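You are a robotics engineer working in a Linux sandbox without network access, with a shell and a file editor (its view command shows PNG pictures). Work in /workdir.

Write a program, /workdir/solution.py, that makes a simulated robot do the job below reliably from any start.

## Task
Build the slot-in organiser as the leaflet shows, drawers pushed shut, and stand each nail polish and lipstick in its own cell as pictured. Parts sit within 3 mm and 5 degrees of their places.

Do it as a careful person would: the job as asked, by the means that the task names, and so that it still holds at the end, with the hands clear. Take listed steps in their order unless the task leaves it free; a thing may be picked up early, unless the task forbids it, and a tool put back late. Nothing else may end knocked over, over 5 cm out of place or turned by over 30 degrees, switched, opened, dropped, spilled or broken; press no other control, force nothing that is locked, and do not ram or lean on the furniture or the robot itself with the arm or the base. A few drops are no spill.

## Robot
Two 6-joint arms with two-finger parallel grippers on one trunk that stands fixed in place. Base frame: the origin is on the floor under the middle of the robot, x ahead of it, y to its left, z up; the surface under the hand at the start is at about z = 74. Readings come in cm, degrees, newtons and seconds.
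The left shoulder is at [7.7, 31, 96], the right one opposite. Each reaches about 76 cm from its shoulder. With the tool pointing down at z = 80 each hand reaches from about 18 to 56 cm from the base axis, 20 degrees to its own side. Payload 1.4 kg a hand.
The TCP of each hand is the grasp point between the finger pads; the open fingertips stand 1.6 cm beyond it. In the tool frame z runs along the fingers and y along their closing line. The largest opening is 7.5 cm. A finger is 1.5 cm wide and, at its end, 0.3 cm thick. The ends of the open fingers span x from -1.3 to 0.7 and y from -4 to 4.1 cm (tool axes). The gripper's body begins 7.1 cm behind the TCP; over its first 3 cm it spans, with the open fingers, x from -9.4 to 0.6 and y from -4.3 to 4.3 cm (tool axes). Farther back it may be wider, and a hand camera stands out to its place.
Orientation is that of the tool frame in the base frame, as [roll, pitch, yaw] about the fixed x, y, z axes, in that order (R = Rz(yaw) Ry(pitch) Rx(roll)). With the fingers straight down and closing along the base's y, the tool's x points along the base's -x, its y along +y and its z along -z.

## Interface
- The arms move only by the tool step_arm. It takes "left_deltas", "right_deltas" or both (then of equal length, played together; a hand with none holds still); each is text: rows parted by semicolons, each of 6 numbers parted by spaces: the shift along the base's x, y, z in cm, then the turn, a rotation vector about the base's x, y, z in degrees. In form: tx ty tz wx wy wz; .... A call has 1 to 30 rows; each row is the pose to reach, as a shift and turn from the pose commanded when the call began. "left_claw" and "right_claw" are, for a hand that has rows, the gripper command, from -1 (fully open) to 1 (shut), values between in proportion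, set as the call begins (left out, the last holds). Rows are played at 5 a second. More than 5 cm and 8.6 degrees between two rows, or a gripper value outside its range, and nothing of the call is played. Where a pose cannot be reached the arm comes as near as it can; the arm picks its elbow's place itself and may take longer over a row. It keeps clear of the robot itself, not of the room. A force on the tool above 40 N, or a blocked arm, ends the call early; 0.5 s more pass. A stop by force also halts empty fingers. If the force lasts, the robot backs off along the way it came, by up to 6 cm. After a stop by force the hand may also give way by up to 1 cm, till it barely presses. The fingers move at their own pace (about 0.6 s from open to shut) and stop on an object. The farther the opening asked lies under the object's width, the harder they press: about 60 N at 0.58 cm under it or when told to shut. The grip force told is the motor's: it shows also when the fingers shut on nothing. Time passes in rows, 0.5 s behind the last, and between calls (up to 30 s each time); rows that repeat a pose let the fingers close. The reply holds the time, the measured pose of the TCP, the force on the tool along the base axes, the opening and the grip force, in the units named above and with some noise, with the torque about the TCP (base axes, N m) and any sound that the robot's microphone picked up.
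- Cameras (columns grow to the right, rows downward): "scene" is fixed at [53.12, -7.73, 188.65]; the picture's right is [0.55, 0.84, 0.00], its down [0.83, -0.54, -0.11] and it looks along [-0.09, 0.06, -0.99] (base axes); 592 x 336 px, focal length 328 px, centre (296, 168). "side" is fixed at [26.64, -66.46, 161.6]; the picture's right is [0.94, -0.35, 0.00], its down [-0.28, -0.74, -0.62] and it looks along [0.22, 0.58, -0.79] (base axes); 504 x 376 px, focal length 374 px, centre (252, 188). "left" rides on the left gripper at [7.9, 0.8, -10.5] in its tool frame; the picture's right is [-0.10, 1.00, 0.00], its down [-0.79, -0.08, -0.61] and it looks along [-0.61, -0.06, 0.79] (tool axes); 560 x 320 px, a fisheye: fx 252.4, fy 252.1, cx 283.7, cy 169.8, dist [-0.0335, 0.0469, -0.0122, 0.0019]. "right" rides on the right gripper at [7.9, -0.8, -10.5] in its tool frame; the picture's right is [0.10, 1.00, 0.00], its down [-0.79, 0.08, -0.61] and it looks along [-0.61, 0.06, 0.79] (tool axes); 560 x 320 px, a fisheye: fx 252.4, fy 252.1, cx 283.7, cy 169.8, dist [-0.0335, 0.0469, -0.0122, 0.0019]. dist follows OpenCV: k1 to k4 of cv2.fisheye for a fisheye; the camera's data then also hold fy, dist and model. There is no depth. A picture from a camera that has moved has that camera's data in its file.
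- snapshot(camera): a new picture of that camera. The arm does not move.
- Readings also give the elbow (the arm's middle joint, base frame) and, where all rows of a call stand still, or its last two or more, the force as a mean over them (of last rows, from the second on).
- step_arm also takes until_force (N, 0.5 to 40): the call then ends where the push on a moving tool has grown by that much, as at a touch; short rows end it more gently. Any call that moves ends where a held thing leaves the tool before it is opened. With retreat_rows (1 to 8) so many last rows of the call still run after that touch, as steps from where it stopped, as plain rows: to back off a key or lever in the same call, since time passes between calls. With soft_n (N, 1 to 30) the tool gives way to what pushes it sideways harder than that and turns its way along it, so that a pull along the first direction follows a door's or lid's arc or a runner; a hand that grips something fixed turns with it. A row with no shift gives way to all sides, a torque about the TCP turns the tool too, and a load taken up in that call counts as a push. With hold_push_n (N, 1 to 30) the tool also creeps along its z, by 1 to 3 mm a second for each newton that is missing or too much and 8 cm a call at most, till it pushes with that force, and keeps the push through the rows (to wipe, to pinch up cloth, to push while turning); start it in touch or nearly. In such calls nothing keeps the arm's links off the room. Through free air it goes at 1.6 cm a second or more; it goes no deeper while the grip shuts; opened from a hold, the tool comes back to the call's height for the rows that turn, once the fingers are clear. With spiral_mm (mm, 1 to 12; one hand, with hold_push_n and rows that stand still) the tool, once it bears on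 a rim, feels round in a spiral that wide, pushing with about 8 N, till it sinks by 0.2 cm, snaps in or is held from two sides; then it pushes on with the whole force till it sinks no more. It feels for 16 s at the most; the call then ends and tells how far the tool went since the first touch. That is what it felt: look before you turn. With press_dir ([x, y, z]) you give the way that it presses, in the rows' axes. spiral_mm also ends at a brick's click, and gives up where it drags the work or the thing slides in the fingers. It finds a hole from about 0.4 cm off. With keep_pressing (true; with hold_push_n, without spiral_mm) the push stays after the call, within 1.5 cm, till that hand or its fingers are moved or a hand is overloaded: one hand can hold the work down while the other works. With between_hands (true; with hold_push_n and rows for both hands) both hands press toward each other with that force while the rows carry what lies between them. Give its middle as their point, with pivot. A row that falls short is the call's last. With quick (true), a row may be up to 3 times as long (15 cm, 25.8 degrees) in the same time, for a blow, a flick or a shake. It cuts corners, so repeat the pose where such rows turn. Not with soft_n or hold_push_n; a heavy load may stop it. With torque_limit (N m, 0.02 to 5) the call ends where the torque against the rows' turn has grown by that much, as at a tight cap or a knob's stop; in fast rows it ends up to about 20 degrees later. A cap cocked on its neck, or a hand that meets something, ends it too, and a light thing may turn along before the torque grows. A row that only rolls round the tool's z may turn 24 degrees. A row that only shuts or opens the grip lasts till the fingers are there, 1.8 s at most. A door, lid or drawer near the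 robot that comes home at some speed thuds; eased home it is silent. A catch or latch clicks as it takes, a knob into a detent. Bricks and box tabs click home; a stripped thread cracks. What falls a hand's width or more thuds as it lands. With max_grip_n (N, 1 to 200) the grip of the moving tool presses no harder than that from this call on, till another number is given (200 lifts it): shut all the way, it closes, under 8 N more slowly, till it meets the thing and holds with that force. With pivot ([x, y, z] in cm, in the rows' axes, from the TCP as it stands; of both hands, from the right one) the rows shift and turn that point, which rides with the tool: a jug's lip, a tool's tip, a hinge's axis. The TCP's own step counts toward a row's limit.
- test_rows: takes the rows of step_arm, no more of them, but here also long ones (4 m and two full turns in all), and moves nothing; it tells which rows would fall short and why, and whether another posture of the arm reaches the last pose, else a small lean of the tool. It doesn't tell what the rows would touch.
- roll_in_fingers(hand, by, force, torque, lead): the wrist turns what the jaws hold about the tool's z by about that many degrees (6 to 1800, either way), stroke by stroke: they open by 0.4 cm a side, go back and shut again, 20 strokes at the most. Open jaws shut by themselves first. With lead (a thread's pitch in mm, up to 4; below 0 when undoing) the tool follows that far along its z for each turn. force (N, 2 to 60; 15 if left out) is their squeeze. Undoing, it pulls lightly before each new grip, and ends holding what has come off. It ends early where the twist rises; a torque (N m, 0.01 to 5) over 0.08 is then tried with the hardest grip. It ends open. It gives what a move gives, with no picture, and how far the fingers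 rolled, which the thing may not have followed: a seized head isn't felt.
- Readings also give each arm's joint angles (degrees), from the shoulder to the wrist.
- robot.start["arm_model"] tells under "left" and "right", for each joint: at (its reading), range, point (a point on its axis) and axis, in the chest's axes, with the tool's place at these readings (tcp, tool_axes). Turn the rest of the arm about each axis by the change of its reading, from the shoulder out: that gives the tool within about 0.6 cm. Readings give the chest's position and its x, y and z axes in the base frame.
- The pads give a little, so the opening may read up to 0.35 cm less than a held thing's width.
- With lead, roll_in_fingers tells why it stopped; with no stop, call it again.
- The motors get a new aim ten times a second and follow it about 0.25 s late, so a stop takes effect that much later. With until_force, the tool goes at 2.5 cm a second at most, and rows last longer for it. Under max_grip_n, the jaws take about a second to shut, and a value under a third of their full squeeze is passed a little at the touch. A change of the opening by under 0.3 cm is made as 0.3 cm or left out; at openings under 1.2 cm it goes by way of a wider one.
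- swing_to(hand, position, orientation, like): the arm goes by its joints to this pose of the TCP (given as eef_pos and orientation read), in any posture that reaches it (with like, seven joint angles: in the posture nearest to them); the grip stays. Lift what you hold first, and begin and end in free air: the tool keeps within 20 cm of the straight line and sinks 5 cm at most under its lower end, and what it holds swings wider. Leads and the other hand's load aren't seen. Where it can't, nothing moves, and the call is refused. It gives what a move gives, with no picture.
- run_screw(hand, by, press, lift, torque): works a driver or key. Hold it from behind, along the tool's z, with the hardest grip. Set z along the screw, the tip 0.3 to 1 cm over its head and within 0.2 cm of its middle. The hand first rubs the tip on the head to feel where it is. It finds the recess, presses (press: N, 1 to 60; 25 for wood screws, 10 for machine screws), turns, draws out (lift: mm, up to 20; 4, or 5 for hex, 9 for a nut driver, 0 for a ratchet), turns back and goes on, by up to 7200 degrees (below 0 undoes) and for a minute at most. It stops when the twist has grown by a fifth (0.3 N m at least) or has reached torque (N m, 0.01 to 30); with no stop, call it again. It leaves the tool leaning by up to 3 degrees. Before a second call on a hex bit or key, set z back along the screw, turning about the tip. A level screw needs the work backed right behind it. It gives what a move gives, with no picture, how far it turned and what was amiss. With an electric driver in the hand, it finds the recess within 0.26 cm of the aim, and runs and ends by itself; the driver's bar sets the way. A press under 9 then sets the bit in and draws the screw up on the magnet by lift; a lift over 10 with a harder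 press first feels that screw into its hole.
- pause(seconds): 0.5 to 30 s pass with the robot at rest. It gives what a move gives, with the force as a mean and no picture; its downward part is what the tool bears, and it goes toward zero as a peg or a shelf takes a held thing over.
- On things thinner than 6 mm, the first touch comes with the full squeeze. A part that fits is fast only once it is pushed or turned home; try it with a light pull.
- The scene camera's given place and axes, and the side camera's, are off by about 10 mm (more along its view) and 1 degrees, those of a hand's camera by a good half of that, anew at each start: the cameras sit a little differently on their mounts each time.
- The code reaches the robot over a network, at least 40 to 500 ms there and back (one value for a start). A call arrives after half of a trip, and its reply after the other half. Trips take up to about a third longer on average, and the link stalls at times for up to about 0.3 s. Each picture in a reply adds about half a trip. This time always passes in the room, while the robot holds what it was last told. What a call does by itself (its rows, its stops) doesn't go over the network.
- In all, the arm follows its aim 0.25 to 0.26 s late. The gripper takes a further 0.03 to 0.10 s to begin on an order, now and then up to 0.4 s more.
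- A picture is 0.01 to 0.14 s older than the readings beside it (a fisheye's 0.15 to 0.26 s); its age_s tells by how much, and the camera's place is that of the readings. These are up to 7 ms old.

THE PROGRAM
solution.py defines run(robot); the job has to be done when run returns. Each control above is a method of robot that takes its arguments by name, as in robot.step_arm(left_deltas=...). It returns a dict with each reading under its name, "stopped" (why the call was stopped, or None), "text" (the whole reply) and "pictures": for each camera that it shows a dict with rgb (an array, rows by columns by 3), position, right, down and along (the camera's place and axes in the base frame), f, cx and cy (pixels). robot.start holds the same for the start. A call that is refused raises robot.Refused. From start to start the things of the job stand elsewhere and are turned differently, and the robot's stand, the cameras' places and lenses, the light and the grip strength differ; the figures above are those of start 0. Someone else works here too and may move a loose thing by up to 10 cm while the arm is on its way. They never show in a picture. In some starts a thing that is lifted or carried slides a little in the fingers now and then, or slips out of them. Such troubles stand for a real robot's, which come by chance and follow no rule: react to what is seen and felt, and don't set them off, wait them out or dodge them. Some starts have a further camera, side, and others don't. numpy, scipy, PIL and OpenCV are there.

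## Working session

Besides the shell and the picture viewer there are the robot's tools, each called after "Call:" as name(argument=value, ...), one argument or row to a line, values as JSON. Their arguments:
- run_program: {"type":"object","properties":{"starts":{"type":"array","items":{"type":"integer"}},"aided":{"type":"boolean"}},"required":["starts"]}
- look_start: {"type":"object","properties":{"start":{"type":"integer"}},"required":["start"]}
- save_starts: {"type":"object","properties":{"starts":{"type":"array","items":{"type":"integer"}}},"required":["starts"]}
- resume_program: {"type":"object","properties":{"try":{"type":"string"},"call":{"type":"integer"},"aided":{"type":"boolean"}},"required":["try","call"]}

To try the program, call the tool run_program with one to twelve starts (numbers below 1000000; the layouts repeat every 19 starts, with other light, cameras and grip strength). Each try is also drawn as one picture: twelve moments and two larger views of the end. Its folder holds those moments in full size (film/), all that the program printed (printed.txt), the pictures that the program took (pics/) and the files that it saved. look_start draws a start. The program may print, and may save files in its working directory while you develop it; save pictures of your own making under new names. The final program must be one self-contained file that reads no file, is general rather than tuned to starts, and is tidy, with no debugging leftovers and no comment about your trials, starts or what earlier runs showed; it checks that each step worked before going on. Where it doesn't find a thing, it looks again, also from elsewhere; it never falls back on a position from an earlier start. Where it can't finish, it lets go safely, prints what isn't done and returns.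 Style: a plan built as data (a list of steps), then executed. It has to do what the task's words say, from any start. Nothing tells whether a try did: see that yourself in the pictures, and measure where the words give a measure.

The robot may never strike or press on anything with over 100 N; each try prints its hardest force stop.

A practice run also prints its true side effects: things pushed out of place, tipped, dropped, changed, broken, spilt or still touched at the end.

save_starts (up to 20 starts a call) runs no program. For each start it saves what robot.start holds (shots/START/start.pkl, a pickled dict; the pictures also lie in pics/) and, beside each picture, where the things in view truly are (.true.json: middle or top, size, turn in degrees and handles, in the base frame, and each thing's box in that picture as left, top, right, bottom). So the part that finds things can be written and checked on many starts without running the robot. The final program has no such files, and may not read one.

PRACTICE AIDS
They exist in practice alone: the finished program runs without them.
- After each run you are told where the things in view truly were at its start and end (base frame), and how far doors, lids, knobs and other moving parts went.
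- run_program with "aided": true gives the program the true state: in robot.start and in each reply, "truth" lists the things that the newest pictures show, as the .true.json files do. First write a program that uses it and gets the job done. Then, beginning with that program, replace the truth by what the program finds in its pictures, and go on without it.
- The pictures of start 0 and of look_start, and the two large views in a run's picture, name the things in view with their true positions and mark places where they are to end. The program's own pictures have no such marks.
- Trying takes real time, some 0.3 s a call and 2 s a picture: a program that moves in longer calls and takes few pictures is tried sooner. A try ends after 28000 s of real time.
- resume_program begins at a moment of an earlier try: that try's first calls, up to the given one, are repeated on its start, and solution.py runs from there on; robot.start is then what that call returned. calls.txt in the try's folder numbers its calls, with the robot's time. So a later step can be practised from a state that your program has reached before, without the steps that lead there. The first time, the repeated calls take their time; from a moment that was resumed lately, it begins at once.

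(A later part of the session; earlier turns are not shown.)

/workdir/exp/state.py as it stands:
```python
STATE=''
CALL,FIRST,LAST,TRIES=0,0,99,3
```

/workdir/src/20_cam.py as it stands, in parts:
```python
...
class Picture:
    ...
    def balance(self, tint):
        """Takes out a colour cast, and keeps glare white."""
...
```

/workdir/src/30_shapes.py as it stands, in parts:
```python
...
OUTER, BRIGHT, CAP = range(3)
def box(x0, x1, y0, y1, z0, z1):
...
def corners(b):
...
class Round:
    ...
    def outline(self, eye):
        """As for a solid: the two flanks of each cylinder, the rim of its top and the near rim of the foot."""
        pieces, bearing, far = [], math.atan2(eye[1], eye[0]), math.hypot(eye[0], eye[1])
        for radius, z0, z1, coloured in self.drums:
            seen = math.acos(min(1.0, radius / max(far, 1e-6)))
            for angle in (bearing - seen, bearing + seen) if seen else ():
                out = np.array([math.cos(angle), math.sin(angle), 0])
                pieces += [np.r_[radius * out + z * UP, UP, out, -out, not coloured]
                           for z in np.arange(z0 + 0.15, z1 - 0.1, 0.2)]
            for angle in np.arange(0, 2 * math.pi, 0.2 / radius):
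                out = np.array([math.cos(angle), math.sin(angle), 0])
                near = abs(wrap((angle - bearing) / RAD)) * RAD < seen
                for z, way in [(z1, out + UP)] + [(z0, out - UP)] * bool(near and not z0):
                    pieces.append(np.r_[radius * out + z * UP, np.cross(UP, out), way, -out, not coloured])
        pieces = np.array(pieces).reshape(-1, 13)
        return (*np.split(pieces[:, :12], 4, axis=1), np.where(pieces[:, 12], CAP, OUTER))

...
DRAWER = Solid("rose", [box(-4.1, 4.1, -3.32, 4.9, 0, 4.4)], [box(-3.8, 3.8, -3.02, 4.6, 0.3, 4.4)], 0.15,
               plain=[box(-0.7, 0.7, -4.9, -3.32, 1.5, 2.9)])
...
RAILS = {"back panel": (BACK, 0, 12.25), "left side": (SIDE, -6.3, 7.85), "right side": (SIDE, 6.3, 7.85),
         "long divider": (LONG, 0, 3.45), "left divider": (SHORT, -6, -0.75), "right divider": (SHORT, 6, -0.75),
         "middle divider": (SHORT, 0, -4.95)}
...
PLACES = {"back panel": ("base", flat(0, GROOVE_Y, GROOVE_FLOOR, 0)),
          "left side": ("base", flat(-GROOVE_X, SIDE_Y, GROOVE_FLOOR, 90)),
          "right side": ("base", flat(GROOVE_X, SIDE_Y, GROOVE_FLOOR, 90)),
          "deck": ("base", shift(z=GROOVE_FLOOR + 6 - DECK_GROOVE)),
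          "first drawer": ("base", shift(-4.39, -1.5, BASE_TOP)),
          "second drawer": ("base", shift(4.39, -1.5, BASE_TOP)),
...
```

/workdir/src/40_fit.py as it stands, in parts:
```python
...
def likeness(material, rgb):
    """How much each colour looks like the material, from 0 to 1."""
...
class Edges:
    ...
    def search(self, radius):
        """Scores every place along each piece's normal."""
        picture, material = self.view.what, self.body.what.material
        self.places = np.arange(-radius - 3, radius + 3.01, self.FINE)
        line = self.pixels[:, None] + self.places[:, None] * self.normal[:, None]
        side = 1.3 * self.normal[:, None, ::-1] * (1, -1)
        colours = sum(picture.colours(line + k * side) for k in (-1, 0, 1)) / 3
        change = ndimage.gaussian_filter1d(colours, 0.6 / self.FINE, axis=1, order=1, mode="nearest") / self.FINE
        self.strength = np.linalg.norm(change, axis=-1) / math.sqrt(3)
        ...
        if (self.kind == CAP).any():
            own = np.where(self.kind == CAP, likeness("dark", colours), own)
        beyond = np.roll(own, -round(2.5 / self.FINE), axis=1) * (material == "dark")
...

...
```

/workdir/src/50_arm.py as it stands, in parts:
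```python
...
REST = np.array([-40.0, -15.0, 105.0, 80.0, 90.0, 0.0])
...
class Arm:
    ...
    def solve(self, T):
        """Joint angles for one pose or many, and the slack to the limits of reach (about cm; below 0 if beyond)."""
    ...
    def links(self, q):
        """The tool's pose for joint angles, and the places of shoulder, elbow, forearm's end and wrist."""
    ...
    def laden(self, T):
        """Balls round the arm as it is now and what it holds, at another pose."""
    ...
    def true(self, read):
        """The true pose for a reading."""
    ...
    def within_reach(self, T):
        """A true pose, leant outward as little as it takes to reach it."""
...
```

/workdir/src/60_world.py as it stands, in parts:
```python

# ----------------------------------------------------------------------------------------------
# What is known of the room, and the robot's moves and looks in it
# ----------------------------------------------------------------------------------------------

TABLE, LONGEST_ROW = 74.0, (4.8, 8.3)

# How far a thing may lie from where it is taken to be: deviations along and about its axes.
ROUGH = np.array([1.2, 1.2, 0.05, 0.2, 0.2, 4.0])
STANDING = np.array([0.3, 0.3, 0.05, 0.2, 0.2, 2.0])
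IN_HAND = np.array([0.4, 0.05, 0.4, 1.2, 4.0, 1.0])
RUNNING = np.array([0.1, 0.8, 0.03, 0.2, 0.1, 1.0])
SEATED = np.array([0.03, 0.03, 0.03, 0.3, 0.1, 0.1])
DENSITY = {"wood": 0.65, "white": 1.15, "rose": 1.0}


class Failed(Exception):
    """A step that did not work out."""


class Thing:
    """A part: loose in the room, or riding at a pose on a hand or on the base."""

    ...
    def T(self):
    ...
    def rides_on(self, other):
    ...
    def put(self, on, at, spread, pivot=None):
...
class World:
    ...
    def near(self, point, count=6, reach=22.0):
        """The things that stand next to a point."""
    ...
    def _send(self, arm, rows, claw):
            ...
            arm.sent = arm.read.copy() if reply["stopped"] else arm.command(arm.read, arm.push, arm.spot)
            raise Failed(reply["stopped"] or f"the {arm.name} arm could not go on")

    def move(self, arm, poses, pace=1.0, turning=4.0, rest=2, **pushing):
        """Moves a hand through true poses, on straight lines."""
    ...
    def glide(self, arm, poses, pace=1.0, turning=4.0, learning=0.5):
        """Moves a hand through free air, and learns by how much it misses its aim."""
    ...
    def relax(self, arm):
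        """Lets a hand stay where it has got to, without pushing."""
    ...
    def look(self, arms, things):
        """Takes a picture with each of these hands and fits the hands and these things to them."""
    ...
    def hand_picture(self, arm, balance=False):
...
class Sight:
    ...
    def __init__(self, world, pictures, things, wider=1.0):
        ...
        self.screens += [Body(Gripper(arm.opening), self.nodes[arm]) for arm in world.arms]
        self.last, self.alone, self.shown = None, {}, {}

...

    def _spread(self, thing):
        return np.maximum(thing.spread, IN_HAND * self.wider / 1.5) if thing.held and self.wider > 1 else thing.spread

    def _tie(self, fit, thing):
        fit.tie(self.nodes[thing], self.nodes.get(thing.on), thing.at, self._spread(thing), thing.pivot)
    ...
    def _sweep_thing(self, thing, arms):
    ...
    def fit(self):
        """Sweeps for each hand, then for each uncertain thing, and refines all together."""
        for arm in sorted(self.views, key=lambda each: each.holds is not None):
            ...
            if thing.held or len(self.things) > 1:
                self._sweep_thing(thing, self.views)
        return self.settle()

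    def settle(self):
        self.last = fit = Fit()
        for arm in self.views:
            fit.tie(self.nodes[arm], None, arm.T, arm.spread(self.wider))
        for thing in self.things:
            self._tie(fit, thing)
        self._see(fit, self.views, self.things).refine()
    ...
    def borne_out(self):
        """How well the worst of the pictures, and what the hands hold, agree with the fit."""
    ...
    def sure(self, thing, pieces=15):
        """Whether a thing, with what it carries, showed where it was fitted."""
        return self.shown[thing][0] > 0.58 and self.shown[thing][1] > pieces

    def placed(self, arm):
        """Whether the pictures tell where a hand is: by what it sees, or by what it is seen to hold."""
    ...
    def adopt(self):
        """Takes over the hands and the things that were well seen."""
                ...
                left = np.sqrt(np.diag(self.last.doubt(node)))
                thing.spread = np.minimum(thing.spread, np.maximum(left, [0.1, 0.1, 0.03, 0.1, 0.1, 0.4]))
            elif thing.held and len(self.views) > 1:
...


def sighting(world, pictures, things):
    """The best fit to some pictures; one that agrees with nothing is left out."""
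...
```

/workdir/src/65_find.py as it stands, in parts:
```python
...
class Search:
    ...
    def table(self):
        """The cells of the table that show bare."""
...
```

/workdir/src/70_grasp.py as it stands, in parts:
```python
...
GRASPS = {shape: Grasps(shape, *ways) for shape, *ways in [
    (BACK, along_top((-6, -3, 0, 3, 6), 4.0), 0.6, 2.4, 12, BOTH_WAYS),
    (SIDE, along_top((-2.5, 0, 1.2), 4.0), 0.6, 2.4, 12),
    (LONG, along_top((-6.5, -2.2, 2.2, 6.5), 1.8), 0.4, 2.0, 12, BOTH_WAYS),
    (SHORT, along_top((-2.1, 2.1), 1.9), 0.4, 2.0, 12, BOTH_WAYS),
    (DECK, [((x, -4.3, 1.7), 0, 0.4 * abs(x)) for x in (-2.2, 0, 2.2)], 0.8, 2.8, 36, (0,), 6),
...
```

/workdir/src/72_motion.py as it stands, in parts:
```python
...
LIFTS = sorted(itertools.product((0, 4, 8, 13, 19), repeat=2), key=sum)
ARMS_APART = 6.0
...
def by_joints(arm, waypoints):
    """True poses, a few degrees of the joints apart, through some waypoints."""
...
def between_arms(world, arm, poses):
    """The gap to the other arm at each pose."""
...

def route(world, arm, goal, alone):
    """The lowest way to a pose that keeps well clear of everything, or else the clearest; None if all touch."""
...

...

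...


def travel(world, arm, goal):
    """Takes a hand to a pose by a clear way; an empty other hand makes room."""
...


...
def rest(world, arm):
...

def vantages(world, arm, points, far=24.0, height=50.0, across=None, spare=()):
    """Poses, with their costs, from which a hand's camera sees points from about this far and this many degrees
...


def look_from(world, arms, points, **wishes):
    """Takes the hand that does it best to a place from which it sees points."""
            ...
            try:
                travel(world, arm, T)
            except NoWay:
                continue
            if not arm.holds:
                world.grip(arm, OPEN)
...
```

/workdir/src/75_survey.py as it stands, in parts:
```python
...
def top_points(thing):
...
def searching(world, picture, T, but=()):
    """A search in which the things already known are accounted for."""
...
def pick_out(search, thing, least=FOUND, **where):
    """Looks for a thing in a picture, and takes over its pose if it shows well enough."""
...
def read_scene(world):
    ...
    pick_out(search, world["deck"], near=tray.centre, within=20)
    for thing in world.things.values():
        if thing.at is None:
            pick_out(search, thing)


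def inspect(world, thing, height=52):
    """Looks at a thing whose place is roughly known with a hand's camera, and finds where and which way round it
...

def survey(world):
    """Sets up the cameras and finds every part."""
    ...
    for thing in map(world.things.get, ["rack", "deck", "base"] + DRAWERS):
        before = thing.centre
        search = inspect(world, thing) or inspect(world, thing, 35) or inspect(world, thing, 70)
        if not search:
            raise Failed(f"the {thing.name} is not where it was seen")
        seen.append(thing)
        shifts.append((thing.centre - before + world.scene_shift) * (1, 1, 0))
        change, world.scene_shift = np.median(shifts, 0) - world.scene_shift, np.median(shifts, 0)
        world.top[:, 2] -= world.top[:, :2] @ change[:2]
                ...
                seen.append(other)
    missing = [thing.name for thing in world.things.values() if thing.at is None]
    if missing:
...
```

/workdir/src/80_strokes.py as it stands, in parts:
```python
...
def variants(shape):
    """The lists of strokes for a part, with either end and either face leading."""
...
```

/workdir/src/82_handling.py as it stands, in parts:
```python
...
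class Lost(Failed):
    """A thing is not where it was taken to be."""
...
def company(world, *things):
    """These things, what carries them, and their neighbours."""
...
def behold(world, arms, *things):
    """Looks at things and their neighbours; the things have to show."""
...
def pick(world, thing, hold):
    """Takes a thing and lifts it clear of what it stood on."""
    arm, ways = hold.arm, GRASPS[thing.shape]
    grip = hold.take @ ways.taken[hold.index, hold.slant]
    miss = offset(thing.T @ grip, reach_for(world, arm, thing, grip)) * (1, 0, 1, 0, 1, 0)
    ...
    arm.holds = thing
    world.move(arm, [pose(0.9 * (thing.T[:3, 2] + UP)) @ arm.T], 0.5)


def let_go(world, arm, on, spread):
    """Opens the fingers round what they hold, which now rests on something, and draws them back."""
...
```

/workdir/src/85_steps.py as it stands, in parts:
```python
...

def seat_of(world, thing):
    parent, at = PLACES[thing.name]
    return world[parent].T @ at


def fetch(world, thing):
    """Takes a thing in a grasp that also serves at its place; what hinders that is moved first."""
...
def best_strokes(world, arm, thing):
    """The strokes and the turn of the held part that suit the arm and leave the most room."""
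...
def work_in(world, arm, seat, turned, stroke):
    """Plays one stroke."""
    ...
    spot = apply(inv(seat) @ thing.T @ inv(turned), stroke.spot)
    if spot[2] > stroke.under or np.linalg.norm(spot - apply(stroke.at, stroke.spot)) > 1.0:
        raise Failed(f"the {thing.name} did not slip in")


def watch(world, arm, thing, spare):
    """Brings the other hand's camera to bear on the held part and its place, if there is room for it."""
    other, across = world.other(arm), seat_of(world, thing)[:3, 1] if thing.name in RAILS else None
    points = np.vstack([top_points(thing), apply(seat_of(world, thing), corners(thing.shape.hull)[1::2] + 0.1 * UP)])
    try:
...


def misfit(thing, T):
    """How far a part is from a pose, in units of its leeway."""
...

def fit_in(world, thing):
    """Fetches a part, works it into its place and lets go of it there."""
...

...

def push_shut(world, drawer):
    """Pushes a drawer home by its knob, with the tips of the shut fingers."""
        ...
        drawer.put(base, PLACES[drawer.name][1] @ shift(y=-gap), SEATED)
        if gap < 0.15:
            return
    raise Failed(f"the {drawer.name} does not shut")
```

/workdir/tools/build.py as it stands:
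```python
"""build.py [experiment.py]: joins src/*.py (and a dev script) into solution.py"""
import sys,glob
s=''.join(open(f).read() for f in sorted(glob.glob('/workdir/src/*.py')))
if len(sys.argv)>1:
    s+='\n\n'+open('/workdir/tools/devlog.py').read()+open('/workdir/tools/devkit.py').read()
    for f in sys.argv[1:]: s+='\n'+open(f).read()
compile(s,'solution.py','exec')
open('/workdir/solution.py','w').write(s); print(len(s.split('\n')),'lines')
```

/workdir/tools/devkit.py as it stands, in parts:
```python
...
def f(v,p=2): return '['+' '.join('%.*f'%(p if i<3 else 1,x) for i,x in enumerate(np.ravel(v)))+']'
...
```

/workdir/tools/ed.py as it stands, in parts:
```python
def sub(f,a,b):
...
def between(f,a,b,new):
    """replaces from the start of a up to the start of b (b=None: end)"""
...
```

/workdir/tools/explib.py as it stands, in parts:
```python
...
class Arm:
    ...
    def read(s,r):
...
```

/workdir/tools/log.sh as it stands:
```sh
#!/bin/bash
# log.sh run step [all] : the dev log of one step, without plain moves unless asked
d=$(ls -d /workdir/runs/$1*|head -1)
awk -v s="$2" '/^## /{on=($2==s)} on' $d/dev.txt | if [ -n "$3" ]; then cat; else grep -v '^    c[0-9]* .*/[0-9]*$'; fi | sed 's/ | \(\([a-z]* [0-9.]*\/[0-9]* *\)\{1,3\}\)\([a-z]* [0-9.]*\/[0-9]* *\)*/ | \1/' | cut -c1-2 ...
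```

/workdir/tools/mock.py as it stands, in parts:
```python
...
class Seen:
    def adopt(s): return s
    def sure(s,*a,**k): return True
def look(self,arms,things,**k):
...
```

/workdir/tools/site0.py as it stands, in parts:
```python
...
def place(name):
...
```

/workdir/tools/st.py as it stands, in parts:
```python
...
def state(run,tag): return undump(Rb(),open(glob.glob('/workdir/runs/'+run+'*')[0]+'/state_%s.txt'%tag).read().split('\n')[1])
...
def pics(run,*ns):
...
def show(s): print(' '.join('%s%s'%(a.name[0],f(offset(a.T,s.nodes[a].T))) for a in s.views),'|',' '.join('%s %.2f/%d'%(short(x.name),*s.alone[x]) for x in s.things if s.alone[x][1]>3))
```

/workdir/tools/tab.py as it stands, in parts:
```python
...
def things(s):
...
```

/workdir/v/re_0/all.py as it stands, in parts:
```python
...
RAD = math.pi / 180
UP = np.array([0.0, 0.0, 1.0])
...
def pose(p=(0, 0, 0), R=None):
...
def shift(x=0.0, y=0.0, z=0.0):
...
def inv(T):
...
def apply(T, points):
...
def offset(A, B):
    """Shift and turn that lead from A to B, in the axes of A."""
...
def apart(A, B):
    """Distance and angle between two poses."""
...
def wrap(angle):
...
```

View /workdir/v/a.jpg

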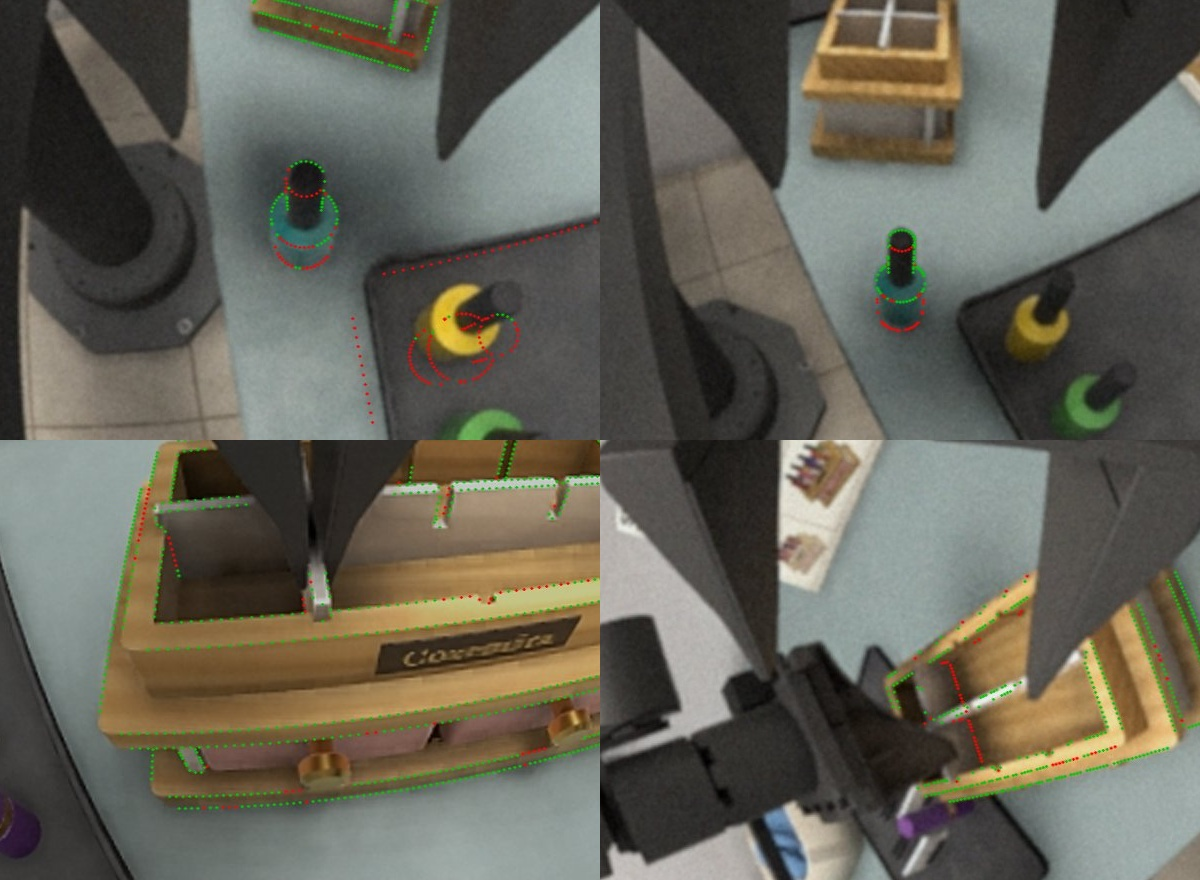

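```bash
cd /workdir && cat tools/ed.py && cat > /tmp/e.py <<'E'
exec(open('/workdir/tools/ed.py').read())
sub('src/30_shapes.py','''                for z, way in [(z1, out + UP)] + [(z0, out - UP)] * bool(near and not z0):''',
'''                for z, way in [(z1, out + UP)] * (coloured or not near) + [(z0, out - UP)] * (coloured and near):''')
sub('src/30_shapes.py','''the two flanks of each cylinder, the rim of its top and the near rim of the foot."""''','''the two flanks of each cylinder, the rim of its top and the near rim of the foot.
        The near rim of a black cap does not show."""''')
sub('src/30_shapes.py','''                near = abs(wrap((angle - bearing) / RAD)) * RAD < seen''','''                near = bool(abs(wrap((angle - bearing) / RAD)) * RAD < seen)''')
sub('src/40_fit.py','''np.where(self.kind == CAP, likeness("dark", colours), own)''','''np.where(self.kind == CAP, np.maximum(likeness("dark", colours), likeness("white", colours)), own)''')
# strays
sub('src/60_world.py','''        self.last, self.alone, self.shown = None, {}, {}''','''        self.last, self.alone, self.shown, self.strays = None, {}, {}, []''')
sub('src/60_world.py','''    def _spread(self, thing):
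''','''    def _spread(self, thing):
        if thing in self.strays:
            return ROUGH * (1.2, 1.2, 1, 1, 1, 1.5)
''')
sub('src/60_world.py','''        """Sweeps for each hand, then for each uncertain thing, and refines all together."""''',
'''        """Sweeps for each hand, then for each uncertain thing, and refines all together. A loose thing that does not
        show among others that do is sought farther off."""''')
sub('src/60_world.py','''                self._sweep_thing(thing, self.views)
        return self.settle()
''','''                self._sweep_thing(thing, self.views)
        self.settle()
        if any(self.sure(thing, 30) for thing in self.things if not thing.held):
            self.strays = [thing for thing in self.things
                           if thing.on is None and self.shown[thing][0] < 0.5 and self.shown[thing][1] > 20]
        for thing in self.strays:
            self._sweep_thing(thing, self.views)
        return self.settle() if self.strays else self
''')
sub('src/60_world.py','''        return self.shown[thing][0] > 0.58 and self.shown[thing][1] > pieces''',
'''        share, count = self.shown[thing]
        return share > (0.5 if isinstance(thing.shape, Round) else 0.58) + 0.1 * (thing in self.strays) and count > pieces''')
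sub('src/60_world.py','''np.minimum(thing.spread, np.maximum(left,''','''np.minimum(self._spread(thing), np.maximum(left,''')
E
python3 /tmp/e.py && cat > /tmp/t.py <<'E'
exec(open('/workdir/tools/st.py').read())
def test(run,tag,ns,*names):
    w=state(run,tag); P=pics(run,*ns); d={}
    for cam,p in P.items():
        a=getattr(w,cam); p.balance(np.median(w.tints[cam],0)); a.read=p.T@inv(a.given_mount); d[a]=p
    x=w[names[0]]; x.spread=np.maximum(x.spread,STANDING*(x.on is None))
    s=sighting(w,d,company(w,*[w[n] for n in names])); show(s); print('   ',s.wider,[s.placed(a) for a in s.views], '%.2f'%s.borne_out(),[(t.name,f(offset(t.T,s.nodes[t].T))) for t in s.strays])
test('022_start3','17',[400],'teal polish')
test('022_start0','10',[236],'second drawer')
E
python3 /tmp/t.py
```

```text
def sub(f,a,b):
    f='/workdir/'+f; s=open(f).read(); assert s.count(a)==1,(f,s.count(a),a); open(f,'w').write(s.replace(a,b))
def between(f,a,b,new):
    """replaces from the start of a up to the start of b (b=None: end)"""
    f='/workdir/'+f; s=open(f).read(); assert s.count(a)==1,(f,s.count(a),a); i=s.index(a); j=len(s) if b is None else s.index(b,i+1)
    open(f,'w').write(s[:i]+new+s[j:])
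r[0.07 -0.25 -0.15 2.0 -0.8 1.0] | teapol 0.62/49 tra 0.89/37 yelpol 0.76/53 bas 0.82/67 dec 0.98/49 bacpan 1.00/7
    1.0 [True] 0.82 [('tray', '[0.49 -0.63 -0.00 0.0 0.0 -1.7]'), ('yellow polish', '[0.74 1.24 0.00 -0.0 -0.0 -0.0]')]
r[-0.55 -0.44 -0.30 1.3 -1.6 -0.0] | secdra 0.80/188 tra 0.89/60 grepol 0.75/59 yelpol 0.71/23 teapol 0.68/61 bas 0.23/5
    1.0 [True] 0.78 [('second drawer', '[0.78 -2.90 -0.00 0.0 0.0 -1.4]'), ('yellow polish', '[0.52 -0.64 0.00 0.0 0.0 0.0]')]
```

```bash
cd /workdir && cat > /tmp/e.py <<'E'
exec(open('/workdir/tools/ed.py').read())
# routes
between('src/72_motion.py','def route(world, arm, goal, alone):','def travel(','''def detours(arm, start, goal):
    """Waypoints to try between two poses: lifts first, then the tucked posture, then ways round at random."""
    def beside(T, way):
        return arm.within_reach(pose(way) @ T) if np.any(way) else T

    for up, down in LIFTS:
        yield [beside(start, up * UP), beside(goal, down * UP)]
    tucked = np.r_[arm.solve(arm.aim)[0][0] / 2 + arm.solve(goal)[0][0] / 2, REST[1:]]
    for lift in (0, 5, 12):
        yield [beside(start, lift * UP), arm.true(arm.links(tucked)[0]), beside(goal, lift * UP)]
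    for first, second in np.random.default_rng(0).normal(5 * UP, 7, (50, 2, 3)):
        yield [beside(start, first), beside(goal, second * (0.5, 0.5, 1))]


def route(world, arm, goal, alone):
    """The lowest way to a pose that keeps well clear of everything, or else the clearest; None if all touch."""
    def gaps(poses):
        gap = world.gaps(np.vstack([arm.laden(T) for T in poses])).reshape(len(poses), -1).min(1)
        return gap if alone else np.minimum(gap, between_arms(world, arm, poses) - ARMS_APART + 2.5)

    start, best = arm.true(arm.aim), (-np.inf, None)
    ends = gaps([start, goal])
    for count, way in enumerate(detours(arm, start, goal)):
        if best[0] > 0 or best[1] and count > len(LIFTS) + 2:
            break
        poses = by_joints(arm, [start, *way, goal])
        gone = cdist([T[:3, 3] for T in poses], [start[:3, 3], goal[:3, 3]])
        gap, wanted = gaps(poses), np.minimum(2.5, (ends + 0.3 * gone).min(1)) - 0.25
        if (gap > np.minimum(0.4, wanted)).all() and (gap - wanted).min() > best[0]:
            best = ((gap - wanted).min(), poses)
    return best[1]


''')
sub('src/72_motion.py','''def vantages(''','''def make_room(world, arm, poses):
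    """Sends the other hand to its rest if it is close to where this one is going to work."""
    if not world.other(arm).holds and between_arms(world, arm, poses).min() < ARMS_APART + 2:
        rest(world, world.other(arm))


def vantages(''')
# pick
sub('src/82_handling.py','''    """Takes a thing and lifts it clear of what it stood on."""
    arm, ways = hold.arm, GRASPS[thing.shape]
''','''    """Takes a thing and draws it clear of what it stood on or in."""
    arm, ways, seated = hold.arm, GRASPS[thing.shape], thing.rides_on(world["base"])
''')
sub('src/82_handling.py','''    world.move(arm, [pose(0.9 * (thing.T[:3, 2] + UP)) @ arm.T], 0.5)
''','''    if seated:
        withdraw(world, arm)
    else:
        world.move(arm, [pose(0.9 * (thing.T[:3, 2] + UP)) @ arm.T], 0.5)


def seat_of(world, thing):
    parent, at = PLACES[thing.name]
    return world[parent].T @ at


def way_out(thing):
    return np.array([0, -1.0, 0]) if thing.shape is DRAWER else UP


def withdraw(world, arm):
    """Draws a held part straight out of its place, to where its strokes begin."""
    thing, seat = arm.holds, seat_of(world, arm.holds)
    back = np.abs(way_out(thing)) * (variants(thing.shape)[0][0].at - inv(seat) @ thing.T)[:3, 3]
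    world.move(arm, [pose(seat[:3, :3] @ back) @ arm.T], 0.5)
''')
sub('src/85_steps.py','''def seat_of(world, thing):
    parent, at = PLACES[thing.name]
    return world[parent].T @ at


''','')
sub('src/85_steps.py','''    if spot[2] > stroke.under or np.linalg.norm(spot - apply(stroke.at, stroke.spot)) > 1.0:''',
'''    leeway = 1.0 + np.linalg.norm(arm.sent[:3, 3] - arm.aim[:3, 3] - arm.trim)
    if spot[2] > stroke.under or np.linalg.norm(spot - apply(stroke.at, stroke.spot)) > leeway:''')
between('src/85_steps.py','def fit_in(world, thing):','def push_shut(','''def confirm(world, eyes, thing, at):
    """Makes sure that a part which was let go sits at a pose on what carries it; looks again from elsewhere
    before it tells otherwise."""
    base, parent, trouble = world["base"], thing.on, Lost(thing)
    for height in (None, 55, 35):
        if height:
            eyes = [look_from(world, world.arms, top_points(thing), height=height, across=broadside(world, thing))]
        base.spread, thing.spread = np.maximum(base.spread, STANDING), LET_GO
        if world.look(eyes, company(world, thing, parent)).adopt().sure(thing, 10):
            if misfit(thing, parent.T @ at) < 1:
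                return thing.put(parent, thing.at if isinstance(thing.shape, Round) else at, SEATED)
            trouble = Failed(f"the {thing.name} does not sit in its place")
    raise trouble


def fit_in(world, thing):
    """Fetches a part, works it into its place and lets go of it there."""
    parent, base = world[PLACES[thing.name][0]], world["base"]
    if not thing.held:
        fetch(world, thing)
    arm = thing.on
    strokes, turned = best_strokes(world, arm, thing)

    def wanted(stroke):
        return seat_of(world, thing) @ stroke.at @ turned @ inv(thing.at)

    make_room(world, arm, [wanted(strokes[0]), wanted(strokes[-1])])
    travel(world, arm, arm.within_reach(shift(z=0.4 + way_out(thing)[2]) @ wanted(strokes[0])))
    eyes = watch(world, arm, thing, [wanted(strokes[-1])])
    base.spread = np.maximum(base.spread, STANDING)
    behold(world, eyes, thing, parent)
    for _ in range(3):
        world.glide(arm, [wanted(strokes[0])], 0.5, 2)
        behold(world, eyes, thing, parent)
        if (np.array(apart(wanted(strokes[0]), arm.T)) < (0.25, 1.5)).all():
            break
    seat, at = seat_of(world, thing), PLACES[thing.name][1] @ strokes[-1].at @ turned
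    try:
        for stroke in strokes[1:]:
            work_in(world, arm, seat, turned, stroke)
        base.spread = np.maximum(base.spread, STANDING)
        if not world.look(eyes, company(world, thing, parent)).adopt().sure(parent):
            raise Lost(parent)
        if misfit(thing, parent.T @ at) > 1:
            raise Failed(f"the {thing.name} did not go home")
    except Failed:
        thing.spread = IN_HAND
        world.relax(arm)
        withdraw(world, arm)
        raise
    let_go(world, arm, parent, LET_GO)
    confirm(world, eyes, thing, at)


''')
sub('src/85_steps.py','''def watch(world, arm, thing, spare):
    """Brings the other hand's camera to bear on the held part and its place, if there is room for it."""
    other, across = world.other(arm), seat_of(world, thing)[:3, 1] if thing.name in RAILS else None
''','''def broadside(world, thing):
    """The direction from which a flat part shows best in its place."""
    return seat_of(world, thing)[:3, 1] if thing.name in RAILS else None


def watch(world, arm, thing, spare):
    """Brings the other hand's camera to bear on the held part and its place, if there is room for it."""
    other, across = world.other(arm), broadside(world, thing)
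''')
sub('src/85_steps.py','''        if gap < 0.15:
            return
''','''        if gap < 0.15:
            return rest(world, arm)
''')
sub('src/60_world.py','''SEATED = ''','''LET_GO = np.array([0.15, 0.15, 0.25, 1.5, 1.5, 1.0])
SEATED = ''')
sub('src/72_motion.py','''            try:
                travel(world, arm, T)
            except NoWay:
                continue''','''            try:
                travel(world, arm, T)
            except (NoWay, Blocked):
                continue''')
sub('src/60_world.py','''class Thing:''','''class Blocked(Failed):
    """A move that the robot did not finish."""


class Thing:''')
sub('src/60_world.py','''raise Failed(reply["stopped"] or''','''raise Blocked(reply["stopped"] or''')
sub('src/75_survey.py','''def survey(world):''','''def searches(world, thing):
    """Searches for a thing: in the fixed camera's picture, then with the hands all over the table."""
    free = [arm for arm in world.arms if not arm.holds]
    for arm in free:
        rest(world, arm)
    picture = world.picture("scene")
    yield searching(world, picture, pose(world.scene_shift) @ picture.T, but=[thing])
    spots = np.array([(x, y, TABLE + 2) for x in (36, 56) for y in range(-60, 61, 20)])
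    for spot in sorted(spots, key=lambda each: 0 if thing.at is None else np.linalg.norm(each - thing.centre)):
        try:
            arm = look_from(world, free, spot + corners(box(-8, 8, -8, 8, 0, 0)), far=32, height=60)
        except NoWay:
            continue
        picture = world.hand_picture(arm)
        sighting(world, {arm: picture}, world.near(spot, 8)).adopt()
        yield searching(world, picture, arm.T @ arm.mount, but=[thing])


def locate(world, thing):
    """Finds a loose thing: near where it is taken to be, or else anywhere. Gives the search that showed it."""
    for height in (52, 35, 70) if thing.at is not None else ():
        search = inspect(world, thing, height)
        if search:
            return search
    for search in searches(world, thing):
        search = pick_out(search, thing) and (inspect(world, thing) or inspect(world, thing, 35))
        if search:
            return search
    raise Failed(f"the {thing.name} is nowhere to be seen")


def survey(world):''')
sub('src/75_survey.py','''        before = thing.centre
        search = inspect(world, thing) or inspect(world, thing, 35) or inspect(world, thing, 70)
        if not search:
            raise Failed(f"the {thing.name} is not where it was seen")
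        seen.append(thing)
        shifts.append((thing.centre - before + world.scene_shift) * (1, 1, 0))
''','''        before = None if thing in seen or thing.at is None else thing.centre
        search = locate(world, thing)
        seen.append(thing)
        if before is not None:
            shifts.append((thing.centre - before + world.scene_shift) * (1, 1, 0))
''')
between('src/75_survey.py','''    missing = [thing.name''',None,'''    for thing in world.things.values():
        if thing.at is None:
            locate(world, thing)
''')
open('/workdir/src/88_recover.py','w').write('''

# ----------------------------------------------------------------------------------------------
# Getting over troubles
# ----------------------------------------------------------------------------------------------


def regroup(world, trouble):
    """Brings what is known of the room up to date after a step has failed."""
    for arm in world.arms:
        if arm.holds and arm.opening < GRASPS[arm.holds.shape].width / 2:
            raise RuntimeError("dropped")
    if isinstance(trouble, Lost):
        thing = trouble.thing
        while isinstance(thing.on, Thing):
            thing = thing.on
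        if thing.on is None:
            locate(world, thing)
        else:
            thing.spread = 1.5 * IN_HAND
''')
E
python3 /tmp/e.py && sed -i 's/^    def sure(s,\*a,\*\*k): return True/    def sure(s,*a,**k): return True/' tools/mock.py && ls st && (time python3 tools/mock.py st/*/s.txt)
```

```text
0
2
3
4
5
6
7
8
9
0 calls 291 pics 199 t 957 cpu 30 1:site(39,-2|-105) pull 6.0 | 3:l:redlip l:rac <HAND -0.5@drag> <HAND -0.1@drag>
2 calls 300 pics 203 t 1016 cpu 31 1:site(44,2|-90) pull 12.0 | 3:l:redlip l:oralip l:rac <HAND -0.4@drag> <HAND -0.1@drag>
3 calls 283 pics 193 t 942 cpu 30 1:site(36,-6|-120) pull 0.0 | 2:r:bas l:pinlip
4 calls 303 pics 203 t 1015 cpu 29 1:site(42,0|-90) pull 13.5 | 2:r:secdra l:bas | 3:l:oralip l:rac <HAND -1.9@drag>
5 calls 309 pics 206 t 1022 cpu 32 1:site(39,-2|-90) pull 6.0 | 2:r:bas r:bas | 3:l:purlip l:rac <HAND -0.4@drag> | 8:r:firdra r:firdra
6 calls 328 pics 214 t 1114 cpu 34 1:site(42,0|-90) pull 12.0 | 2:r:secdra r:bas l:pinlip r:bas r:oralip | 3:l:redlip l:rac <HAND -0.4@drag> <HAND 0.0@drag>
7 calls 296 pics 199 t 984 cpu 26 1:site(46,-12|-120) pull 15.0 | 3:r:oralip l:rac <HAND -0.3@drag> <HAND 0.0@drag>
8 calls 283 pics 193 t 919 cpu 27 1:site(38,-8|-120) pull 0.0 | 2:r:bas r:oralip
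9 calls 310 pics 207 t 1023 cpu 29 1:site(39,4|-90) pull 7.5 | 2:r:secdra r:bas | 3:l:pinlip l:purlip l:rac <HAND -1.4@drag>
real	4m25.100s
user	4m27.905s
sys	0m1.618s
```

```bash
cd /workdir && python3 tools/go.py 99 4
```

```text
2584 lines
call 0
```

Call:
run_program(
  starts=[1,10,11,12],
  aided=true,
)

```text
start 1: the program ran to its end; ended at 565 s after 238 calls; force stops 0; side effects: org drawer1 is still touched; picture: runs/023_start1/film.png
truly, at the start (base frame, cm): organiser base middle [45.2, -2.8, 75.0], turned -19.0 degrees; back panel middle [58.7, 21.5, 77.5], turned -90.0 degrees; side panel middle [54.3, 27.8, 77.5], turned -90.0 degrees; side panel middle [54.3, 15.2, 77.5], turned -90.0 degrees; small drawer middle [41.2, -38.2, 76.7], turned 90.0 degrees; small drawer middle [41.5, -48.1, 76.7], turned -92.0 degrees; top deck middle [54.5, -42.6, 76.2], turned -92.0 degrees; long divider middle [49.9, 21.5, 76.0], turned -90.0 degrees; short divider middle [45.7, 27.5, 76.0], turned -90.0 degrees; short divider middle [45.7, 15.5, 76.0], turned -90.0 degrees; short divider middle [41.5, 21.5, 76.0], turned -90.0 degrees; teal nail polish middle [33.0, -44.6, 78.5], turned -92.0 degrees; yellow nail polish middle [33.4, -21.8, 78.0], turned 62.0 degrees; blue nail polish middle [32.8, -50.4, 78.5], turned -92.0 degrees; green nail polish middle [33.3, -38.8, 78.5], turned -92.0 degrees; red lipstick middle [38.4, 32.8, 78.2], turned 89.0 degrees
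truly, at the end (base frame, cm): organiser base middle [41.4, -10.2, 75.0], turned -136.0 degrees; back panel middle [44.0, -12.8, 77.8], turned -136.0 degrees; side panel middle [47.8, -4.0, 77.8], turned -46.0 degrees; side panel middle [35.1, -16.4, 77.8], turned -46.0 degrees; small drawer middle [28.9, 2.6, 77.7], turned -117.0 degrees; small drawer middle [41.5, -48.1, 76.7], turned -92.0 degrees; top deck middle [41.4, -10.1, 81.9], turned -136.0 degrees; long divider middle [49.9, 21.5, 76.0], turned -90.0 degrees; short divider middle [45.7, 27.5, 76.0], turned -90.0 degrees; short divider middle [45.7, 15.5, 76.0], turned -90.0 degrees; short divider middle [41.5, 21.5, 76.0], turned -90.0 degrees; teal nail polish middle [33.0, -44.6, 78.5], turned -92.0 degrees; yellow nail polish middle [51.2, -20.3, 78.0], turned 77.0 degrees; blue nail polish middle [32.8, -50.4, 78.5], turned -92.0 degrees; green nail polish middle [33.3, -38.8, 78.5], turned -92.0 degrees; red lipstick middle [38.4, 32.8, 78.2], turned 89.0 degrees
FAILED 8 first drawer c172 the first drawer is not where it was
FAILED 8 first drawer c204 the base is not where it was
FAILED 8 first drawer c238 the base is nowhere to be seen
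FAILED 8 first drawer c238 the first drawer is held in a way that does not reach its place

start 10: the program ran to its end; ended at 385 s after 187 calls; force stops 0; side effects: org deck is still touched; picture: runs/023_start10/film.png
truly, at the start (base frame, cm): organiser base middle [50.3, -4.4, 75.0], turned -7.0 degrees; back panel middle [68.7, 31.5, 77.5], turned -90.0 degrees; side panel middle [64.3, 37.8, 77.5], turned -90.0 degrees; side panel middle [64.3, 25.2, 77.5], turned -90.0 degrees; small drawer middle [53.7, -28.0, 76.7], turned -92.0 degrees; small drawer middle [53.4, -40.0, 76.7], turned -92.0 degrees; top deck middle [66.4, -34.3, 76.2], turned -92.0 degrees; long divider middle [59.9, 31.5, 76.0], turned -90.0 degrees; short divider middle [55.7, 37.5, 76.0], turned -90.0 degrees; short divider middle [55.7, 25.5, 76.0], turned -90.0 degrees; short divider middle [51.5, 31.5, 76.0], turned -90.0 degrees; teal nail polish middle [44.9, -36.6, 78.5], turned -92.0 degrees; yellow nail polish middle [45.2, -25.0, 78.5], turned -92.0 degrees; blue nail polish middle [44.7, -42.4, 78.5], turned -92.0 degrees; green nail polish middle [45.0, -30.8, 78.5], turned -92.0 degrees; red lipstick middle [44.3, 28.3, 78.2], turned 106.0 degrees
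truly, at the end (base frame, cm): organiser base middle [41.9, 3.2, 75.0], turned -90.0 degrees; back panel middle [45.6, 3.2, 77.8], turned 90.0 degrees; side panel middle [42.1, 12.1, 77.8], turned 0.0 degrees; side panel middle [42.0, -5.7, 77.8], turned 0.0 degrees; small drawer middle [53.7, -28.0, 76.7], turned -92.0 degrees; small drawer middle [53.4, -40.0, 76.7], turned -92.0 degrees; top deck middle [41.4, 4.1, 85.8], turned -90.0 degrees; long divider middle [50.2, 31.4, 76.0], turned -90.0 degrees; short divider middle [46.0, 37.4, 76.0], turned -90.0 degrees; short divider middle [46.0, 25.4, 76.0], turned -90.0 degrees; short divider middle [41.8, 31.4, 76.0], turned -90.0 degrees; teal nail polish middle [44.9, -36.6, 78.5], turned -92.0 degrees; yellow nail polish middle [45.2, -25.0, 78.5], turned -92.0 degrees; blue nail polish middle [44.7, -42.4, 78.5], turned -92.0 degrees; green nail polish middle [45.0, -30.8, 78.5], turned -92.0 degrees; red lipstick middle [34.6, 28.1, 78.2], turned 107.0 degrees
FAILED 7 deck c165 the base is not where it was
FAILED 7 deck c172 the base is not where it was
FAILED 7 deck c180 the base is not where it was
FAILED 7 deck c187 the base is not where it was

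start 11: the program ran to its end; ended at 1604 s after 675 calls; force stops 0; side effects: none; picture: runs/023_start11/film.png
truly, at the start (base frame, cm): organiser base middle [51.5, -20.0, 75.0], turned -94.0 degrees; back panel middle [58.7, 11.5, 77.5], turned -90.0 degrees; side panel middle [54.3, 17.8, 77.5], turned -90.0 degrees; side panel middle [54.3, 5.2, 77.5], turned -90.0 degrees; small drawer middle [33.1, -23.2, 76.2], turned 30.0 degrees; small drawer middle [42.4, -55.1, 76.7], turned 87.0 degrees; top deck middle [56.1, -51.2, 76.2], turned -101.0 degrees; long divider middle [49.9, 11.5, 76.0], turned -90.0 degrees; short divider middle [45.7, 17.5, 76.0], turned -90.0 degrees; short divider middle [45.7, 5.5, 76.0], turned -90.0 degrees; short divider middle [41.5, 11.5, 76.0], turned -90.0 degrees; teal nail polish middle [41.8, -65.7, 78.0], turned 57.0 degrees; yellow nail polish middle [36.8, -38.6, 78.5], turned -101.0 degrees; blue nail polish middle [41.0, -46.5, 78.5], turned 64.0 degrees; green nail polish middle [34.8, -46.4, 78.5], turned 66.0 degrees; red lipstick middle [35.4, 22.9, 78.2], turned -91.0 degrees
truly, at the end (base frame, cm): organiser base middle [40.0, -16.5, 75.0], turned -136.0 degrees; back panel middle [42.5, -19.2, 77.8], turned -136.0 degrees; side panel middle [46.4, -10.5, 77.8], turned -46.0 degrees; side panel middle [33.6, -22.8, 77.8], turned -46.0 degrees; small drawer middle [42.1, -12.4, 77.8], turned -136.0 degrees; small drawer middle [35.7, -18.5, 77.8], turned -136.0 degrees; top deck middle [39.9, -16.6, 81.9], turned -136.0 degrees; long divider middle [39.9, -16.6, 82.7], turned -136.0 degrees; short divider middle [43.1, -13.6, 82.7], turned 134.0 degrees; short divider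 middle [36.8, -19.6, 82.7], turned 134.0 degrees; short divider middle [40.0, -16.6, 82.7], turned 134.0 degrees; teal nail polish middle [46.0, -14.0, 85.2], turned -78.0 degrees; yellow nail polish middle [42.5, -16.6, 85.2], turned -101.0 degrees; blue nail polish middle [39.9, -19.7, 85.2], turned 19.0 degrees; green nail polish middle [36.6, -22.9, 85.2], turned 97.0 degrees; red lipstick middle [42.8, -10.3, 84.9], turned -61.0 degrees
FAILED 2 base c16 the first drawer is not where it was
FAILED 8 first drawer c269 the first drawer is not where it was
done to 99

start 12: the program ran to its end; ended at 57 s after 23 calls; force stops 0; side effects: none; picture: runs/023_start12/film.png
truly, at the start (base frame, cm): organiser base middle [59.9, 2.2, 75.0], turned -108.0 degrees; back panel middle [71.2, 30.9, 77.5], turned -91.0 degrees; side panel middle [66.8, 37.2, 77.5], turned -91.0 degrees; side panel middle [66.7, 24.6, 77.5], turned -91.0 degrees; small drawer middle [42.4, -8.6, 76.2], turned -95.0 degrees; small drawer middle [52.8, -37.9, 76.7], turned -88.0 degrees; top deck middle [65.5, -31.5, 76.2], turned -88.0 degrees; long divider middle [62.4, 31.0, 76.0], turned -91.0 degrees; short divider middle [58.2, 37.0, 76.0], turned -91.0 degrees; short divider middle [58.1, 25.0, 76.0], turned -91.0 degrees; short divider middle [54.0, 31.1, 76.0], turned -91.0 degrees; teal nail polish middle [49.9, -30.2, 78.5], turned 164.0 degrees; yellow nail polish middle [43.8, -23.4, 78.5], turned -88.0 degrees; blue nail polish middle [44.3, -40.8, 78.5], turned -88.0 degrees; green nail polish middle [55.0, -29.5, 78.5], turned -172.0 degrees; red lipstick middle [54.9, 39.5, 78.2], turned 22.0 degrees
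truly, at the end (base frame, cm): organiser base middle [59.9, 2.2, 75.0], turned -108.0 degrees; back panel middle [71.2, 30.9, 77.5], turned -91.0 degrees; side panel middle [66.8, 37.2, 77.5], turned -91.0 degrees; side panel middle [66.7, 24.6, 77.5], turned -91.0 degrees; small drawer middle [56.9, -60.5, 76.4], turned -128.0 degrees; small drawer middle [52.8, -37.9, 76.7], turned -88.0 degrees; top deck middle [65.5, -31.5, 76.2], turned -88.0 degrees; long divider middle [62.4, 31.0, 76.0], turned -91.0 degrees; short divider middle [58.2, 37.0, 76.0], turned -91.0 degrees; short divider middle [58.1, 25.0, 76.0], turned -91.0 degrees; short divider middle [54.0, 31.1, 76.0], turned -91.0 degrees; teal nail polish middle [49.9, -30.2, 78.5], turned 164.0 degrees; yellow nail polish middle [43.8, -23.4, 78.5], turned -88.0 degrees; blue nail polish middle [44.3, -40.8, 78.5], turned -88.0 degrees; green nail polish middle [55.0, -29.5, 78.5], turned -172.0 degrees; red lipstick middle [54.9, 39.5, 78.2], turned 22.0 degrees
FAILED 2 base c23 stopped in row 25 (right hand): the held thing left the tool; the commanded pose is now the measured one
Traceback (most recent call last):
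  File "solution.py", line 2575, in run
    if attempt: regroup(w,trouble)
                ~~~~~~~^^^^^^^^^^^
  File "solution.py", line 2429, in regroup
    raise RuntimeError("dropped")
RuntimeError: dropped
```

```bash
cd /workdir; tools/log.sh 023_start12 2 all | tail -12; echo; tools/log.sh 023_start10 7 | head -22; echo; tools/log.sh 023_start1/ 8 2>/dev/null | head -5; ls runs | tail -5
```

```text
     truth secdra err[-0.12 0.57 -0.00] yaw -96.8/-95 tilt 0.0/0 bas err[0.11 0.10 -0.00] yaw -109.4/-108 tilt 0.0/0
    c17 t43 r n4 at[39.6 -7.6 84.8] off[0.07 -0.03 -0.01 -0.2 0.0 0.2] F[-1 -0 0] w2.38/0
    c18 t45 r n10 at[39.1 -7.6 80.8] off[0.01 -0.09 0.02 0.1 0.1 -0.1] F[-1 0 0] w2.38/0
  L19 0.2s r[0.03 0.02 -0.00 0.1 0.0 -0.0] | secdra 0.91/226 bas 0.96/233
     truth secdra err[-0.11 0.59 -0.00] yaw -96.8/-95 tilt 0.1/0 bas err[0.13 0.14 0.00] yaw -109.4/-108 tilt 0.1/0
    c20 t48 r n8 at[39.1 -7.4 78.8] off[-0.02 0.11 0.12 -0.0 0.0 0.2] F[1 1 1] w2.38/0
    c21 t49 r n4 at[39.1 -7.3 78.8] off[0.01 0.15 0.08 0.2 0.0 0.2] F[-0 -0 2] w0.20/58
    c22 t52 r n8 at[39.0 -7.5 80.5] off[-0.13 -0.12 -0.15 -0.3 0.3 0.1] F[1 -0 -2] w0.20/58
    c23 t57 r n30 at[48.9 -57.1 85.5] off[0.00 0.00 0.00 0.0 0.0 0.0] F[1 -1 1] w0.00/45 heard: thud stopped in row 25 (right hand): the held thing left the tool; the commanded pose is now the measure
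FAILED stopped in row 25 (right hand): the held thing left the tool; the commanded pose is now the measured one
== f2_0 call 23 cpu 16
## 2 set_base base 1

## 7 fit_in deck 0
  L150 0.4s r[-0.34 -0.79 -0.08 0.6 -0.4 0.9] | dec 0.95/225 tra 0.90/10 secdra 0.94/46 
     truth dec err[0.55 0.19 -0.00] yaw -90.4/-92 tilt 0.1/0
  L153 0.3s r[-0.07 0.05 -0.00 0.1 0.0 0.0] | dec 0.85/243 tra 0.95/9 secdra 0.98/18 
     truth dec err[0.51 0.22 0.01] yaw -90.4/-92 tilt 0.1/0
  L162 0.5s r[-0.03 0.68 0.24 0.5 0.3 -0.3] l[-0.79 -0.95 0.16 0.1 -3.2 1.6] | dec 0.89/404 bas 0.76/72 bacpan 0.39/27 grip[-0.05 -0.00 0.15 -0.0 -0.1 0.2]
     truth dec err[0.08 -0.26 -0.15] yaw -88.6/-90 tilt 6.4/6 bas err[0.05 -0.09 -0.02] yaw -88.9/-90 tilt 0.2/0
  L165 0.3s r[-0.07 0.08 0.03 -0.0 0.1 -0.1] l[-0.02 0.00 0.02 -0.0 -0.0 0.0] | dec 0.89/386 bas 0.83/71 bacpan 0.33/23 grip[-0.00 -0.00 0.00 -0.0 0.0 -0.0]
     truth dec err[0.05 -0.26 -0.15] yaw -88.9/-90 tilt 6.1/6 bas err[0.06 -0.10 -0.02] yaw -89.0/-90 tilt 0.2/0
FAILED the base is not where it was
== f7_0 call 165 cpu 31
## 7 fit_in deck 1
  find base 1.03 [49.0 -5.7 74.0] yaw -93 tilt 0
  L167 0.2s l[0.07 -0.25 0.27 1.3 1.0 0.5] | bas 0.94/62 bacpan 0.53/20 lefsid 0.20/40
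     truth bas err[0.81 -0.38 -0.01] yaw -88.4/-90 tilt 0.2/0 bacpan err[0.79 -0.27 -0.02] yaw -88.4/90 tilt 0.4/0
  L167w 0.3s l[-0.87 0.17 -0.62 3.3 5.9 3.0] | bas 0.91/55 bacpan 0.47/20 lefsid 0.44/50
     truth bas err[0.25 0.62 -0.02] yaw -88.9/-90 tilt 0.2/0 bacpan err[0.24 0.70 -0.02] yaw -89.0/90 tilt 0.4/0
  L167 0.1s l[0.01 0.08 -0.02 -0.4 0.1 -0.1] | bas 0.88/8 bacpan 0.00/26 lefsid 0.00/13
     truth bas err[6.72 -8.93 -0.00] yaw -92.2/-90 tilt 0.0/0 bacpan err[6.71 -9.07 -0.02] yaw -92.2/90 tilt 0.2/0
  L167w 0.2s l[-0.01 0.16 -0.10 -0.7 0.5 -0.1] | bas 0.84/12 bacpan 0.01/25 lefsid 0.00/13
     truth bas err[6.99 -8.89 -0.00] yaw -92.7/-90 tilt 0.0/0 bacpan err[6.98 -9.05 -0.02] yaw -92.7/90 tilt 0.2/0
  L172 0.4s r[-0.06 -0.04 -0.05 -0.0 0.1 -0.1] l[0.04 -0.26 0.16 1.1 0.6 1.8] | dec 0.89/402 bas 0.70/100 bacpan 0.47/36 grip[0.00 0.00 -0.00 -0.0 -0.0 -0.0]

022_start3
023_start1
023_start10
023_start11
023_start12
```

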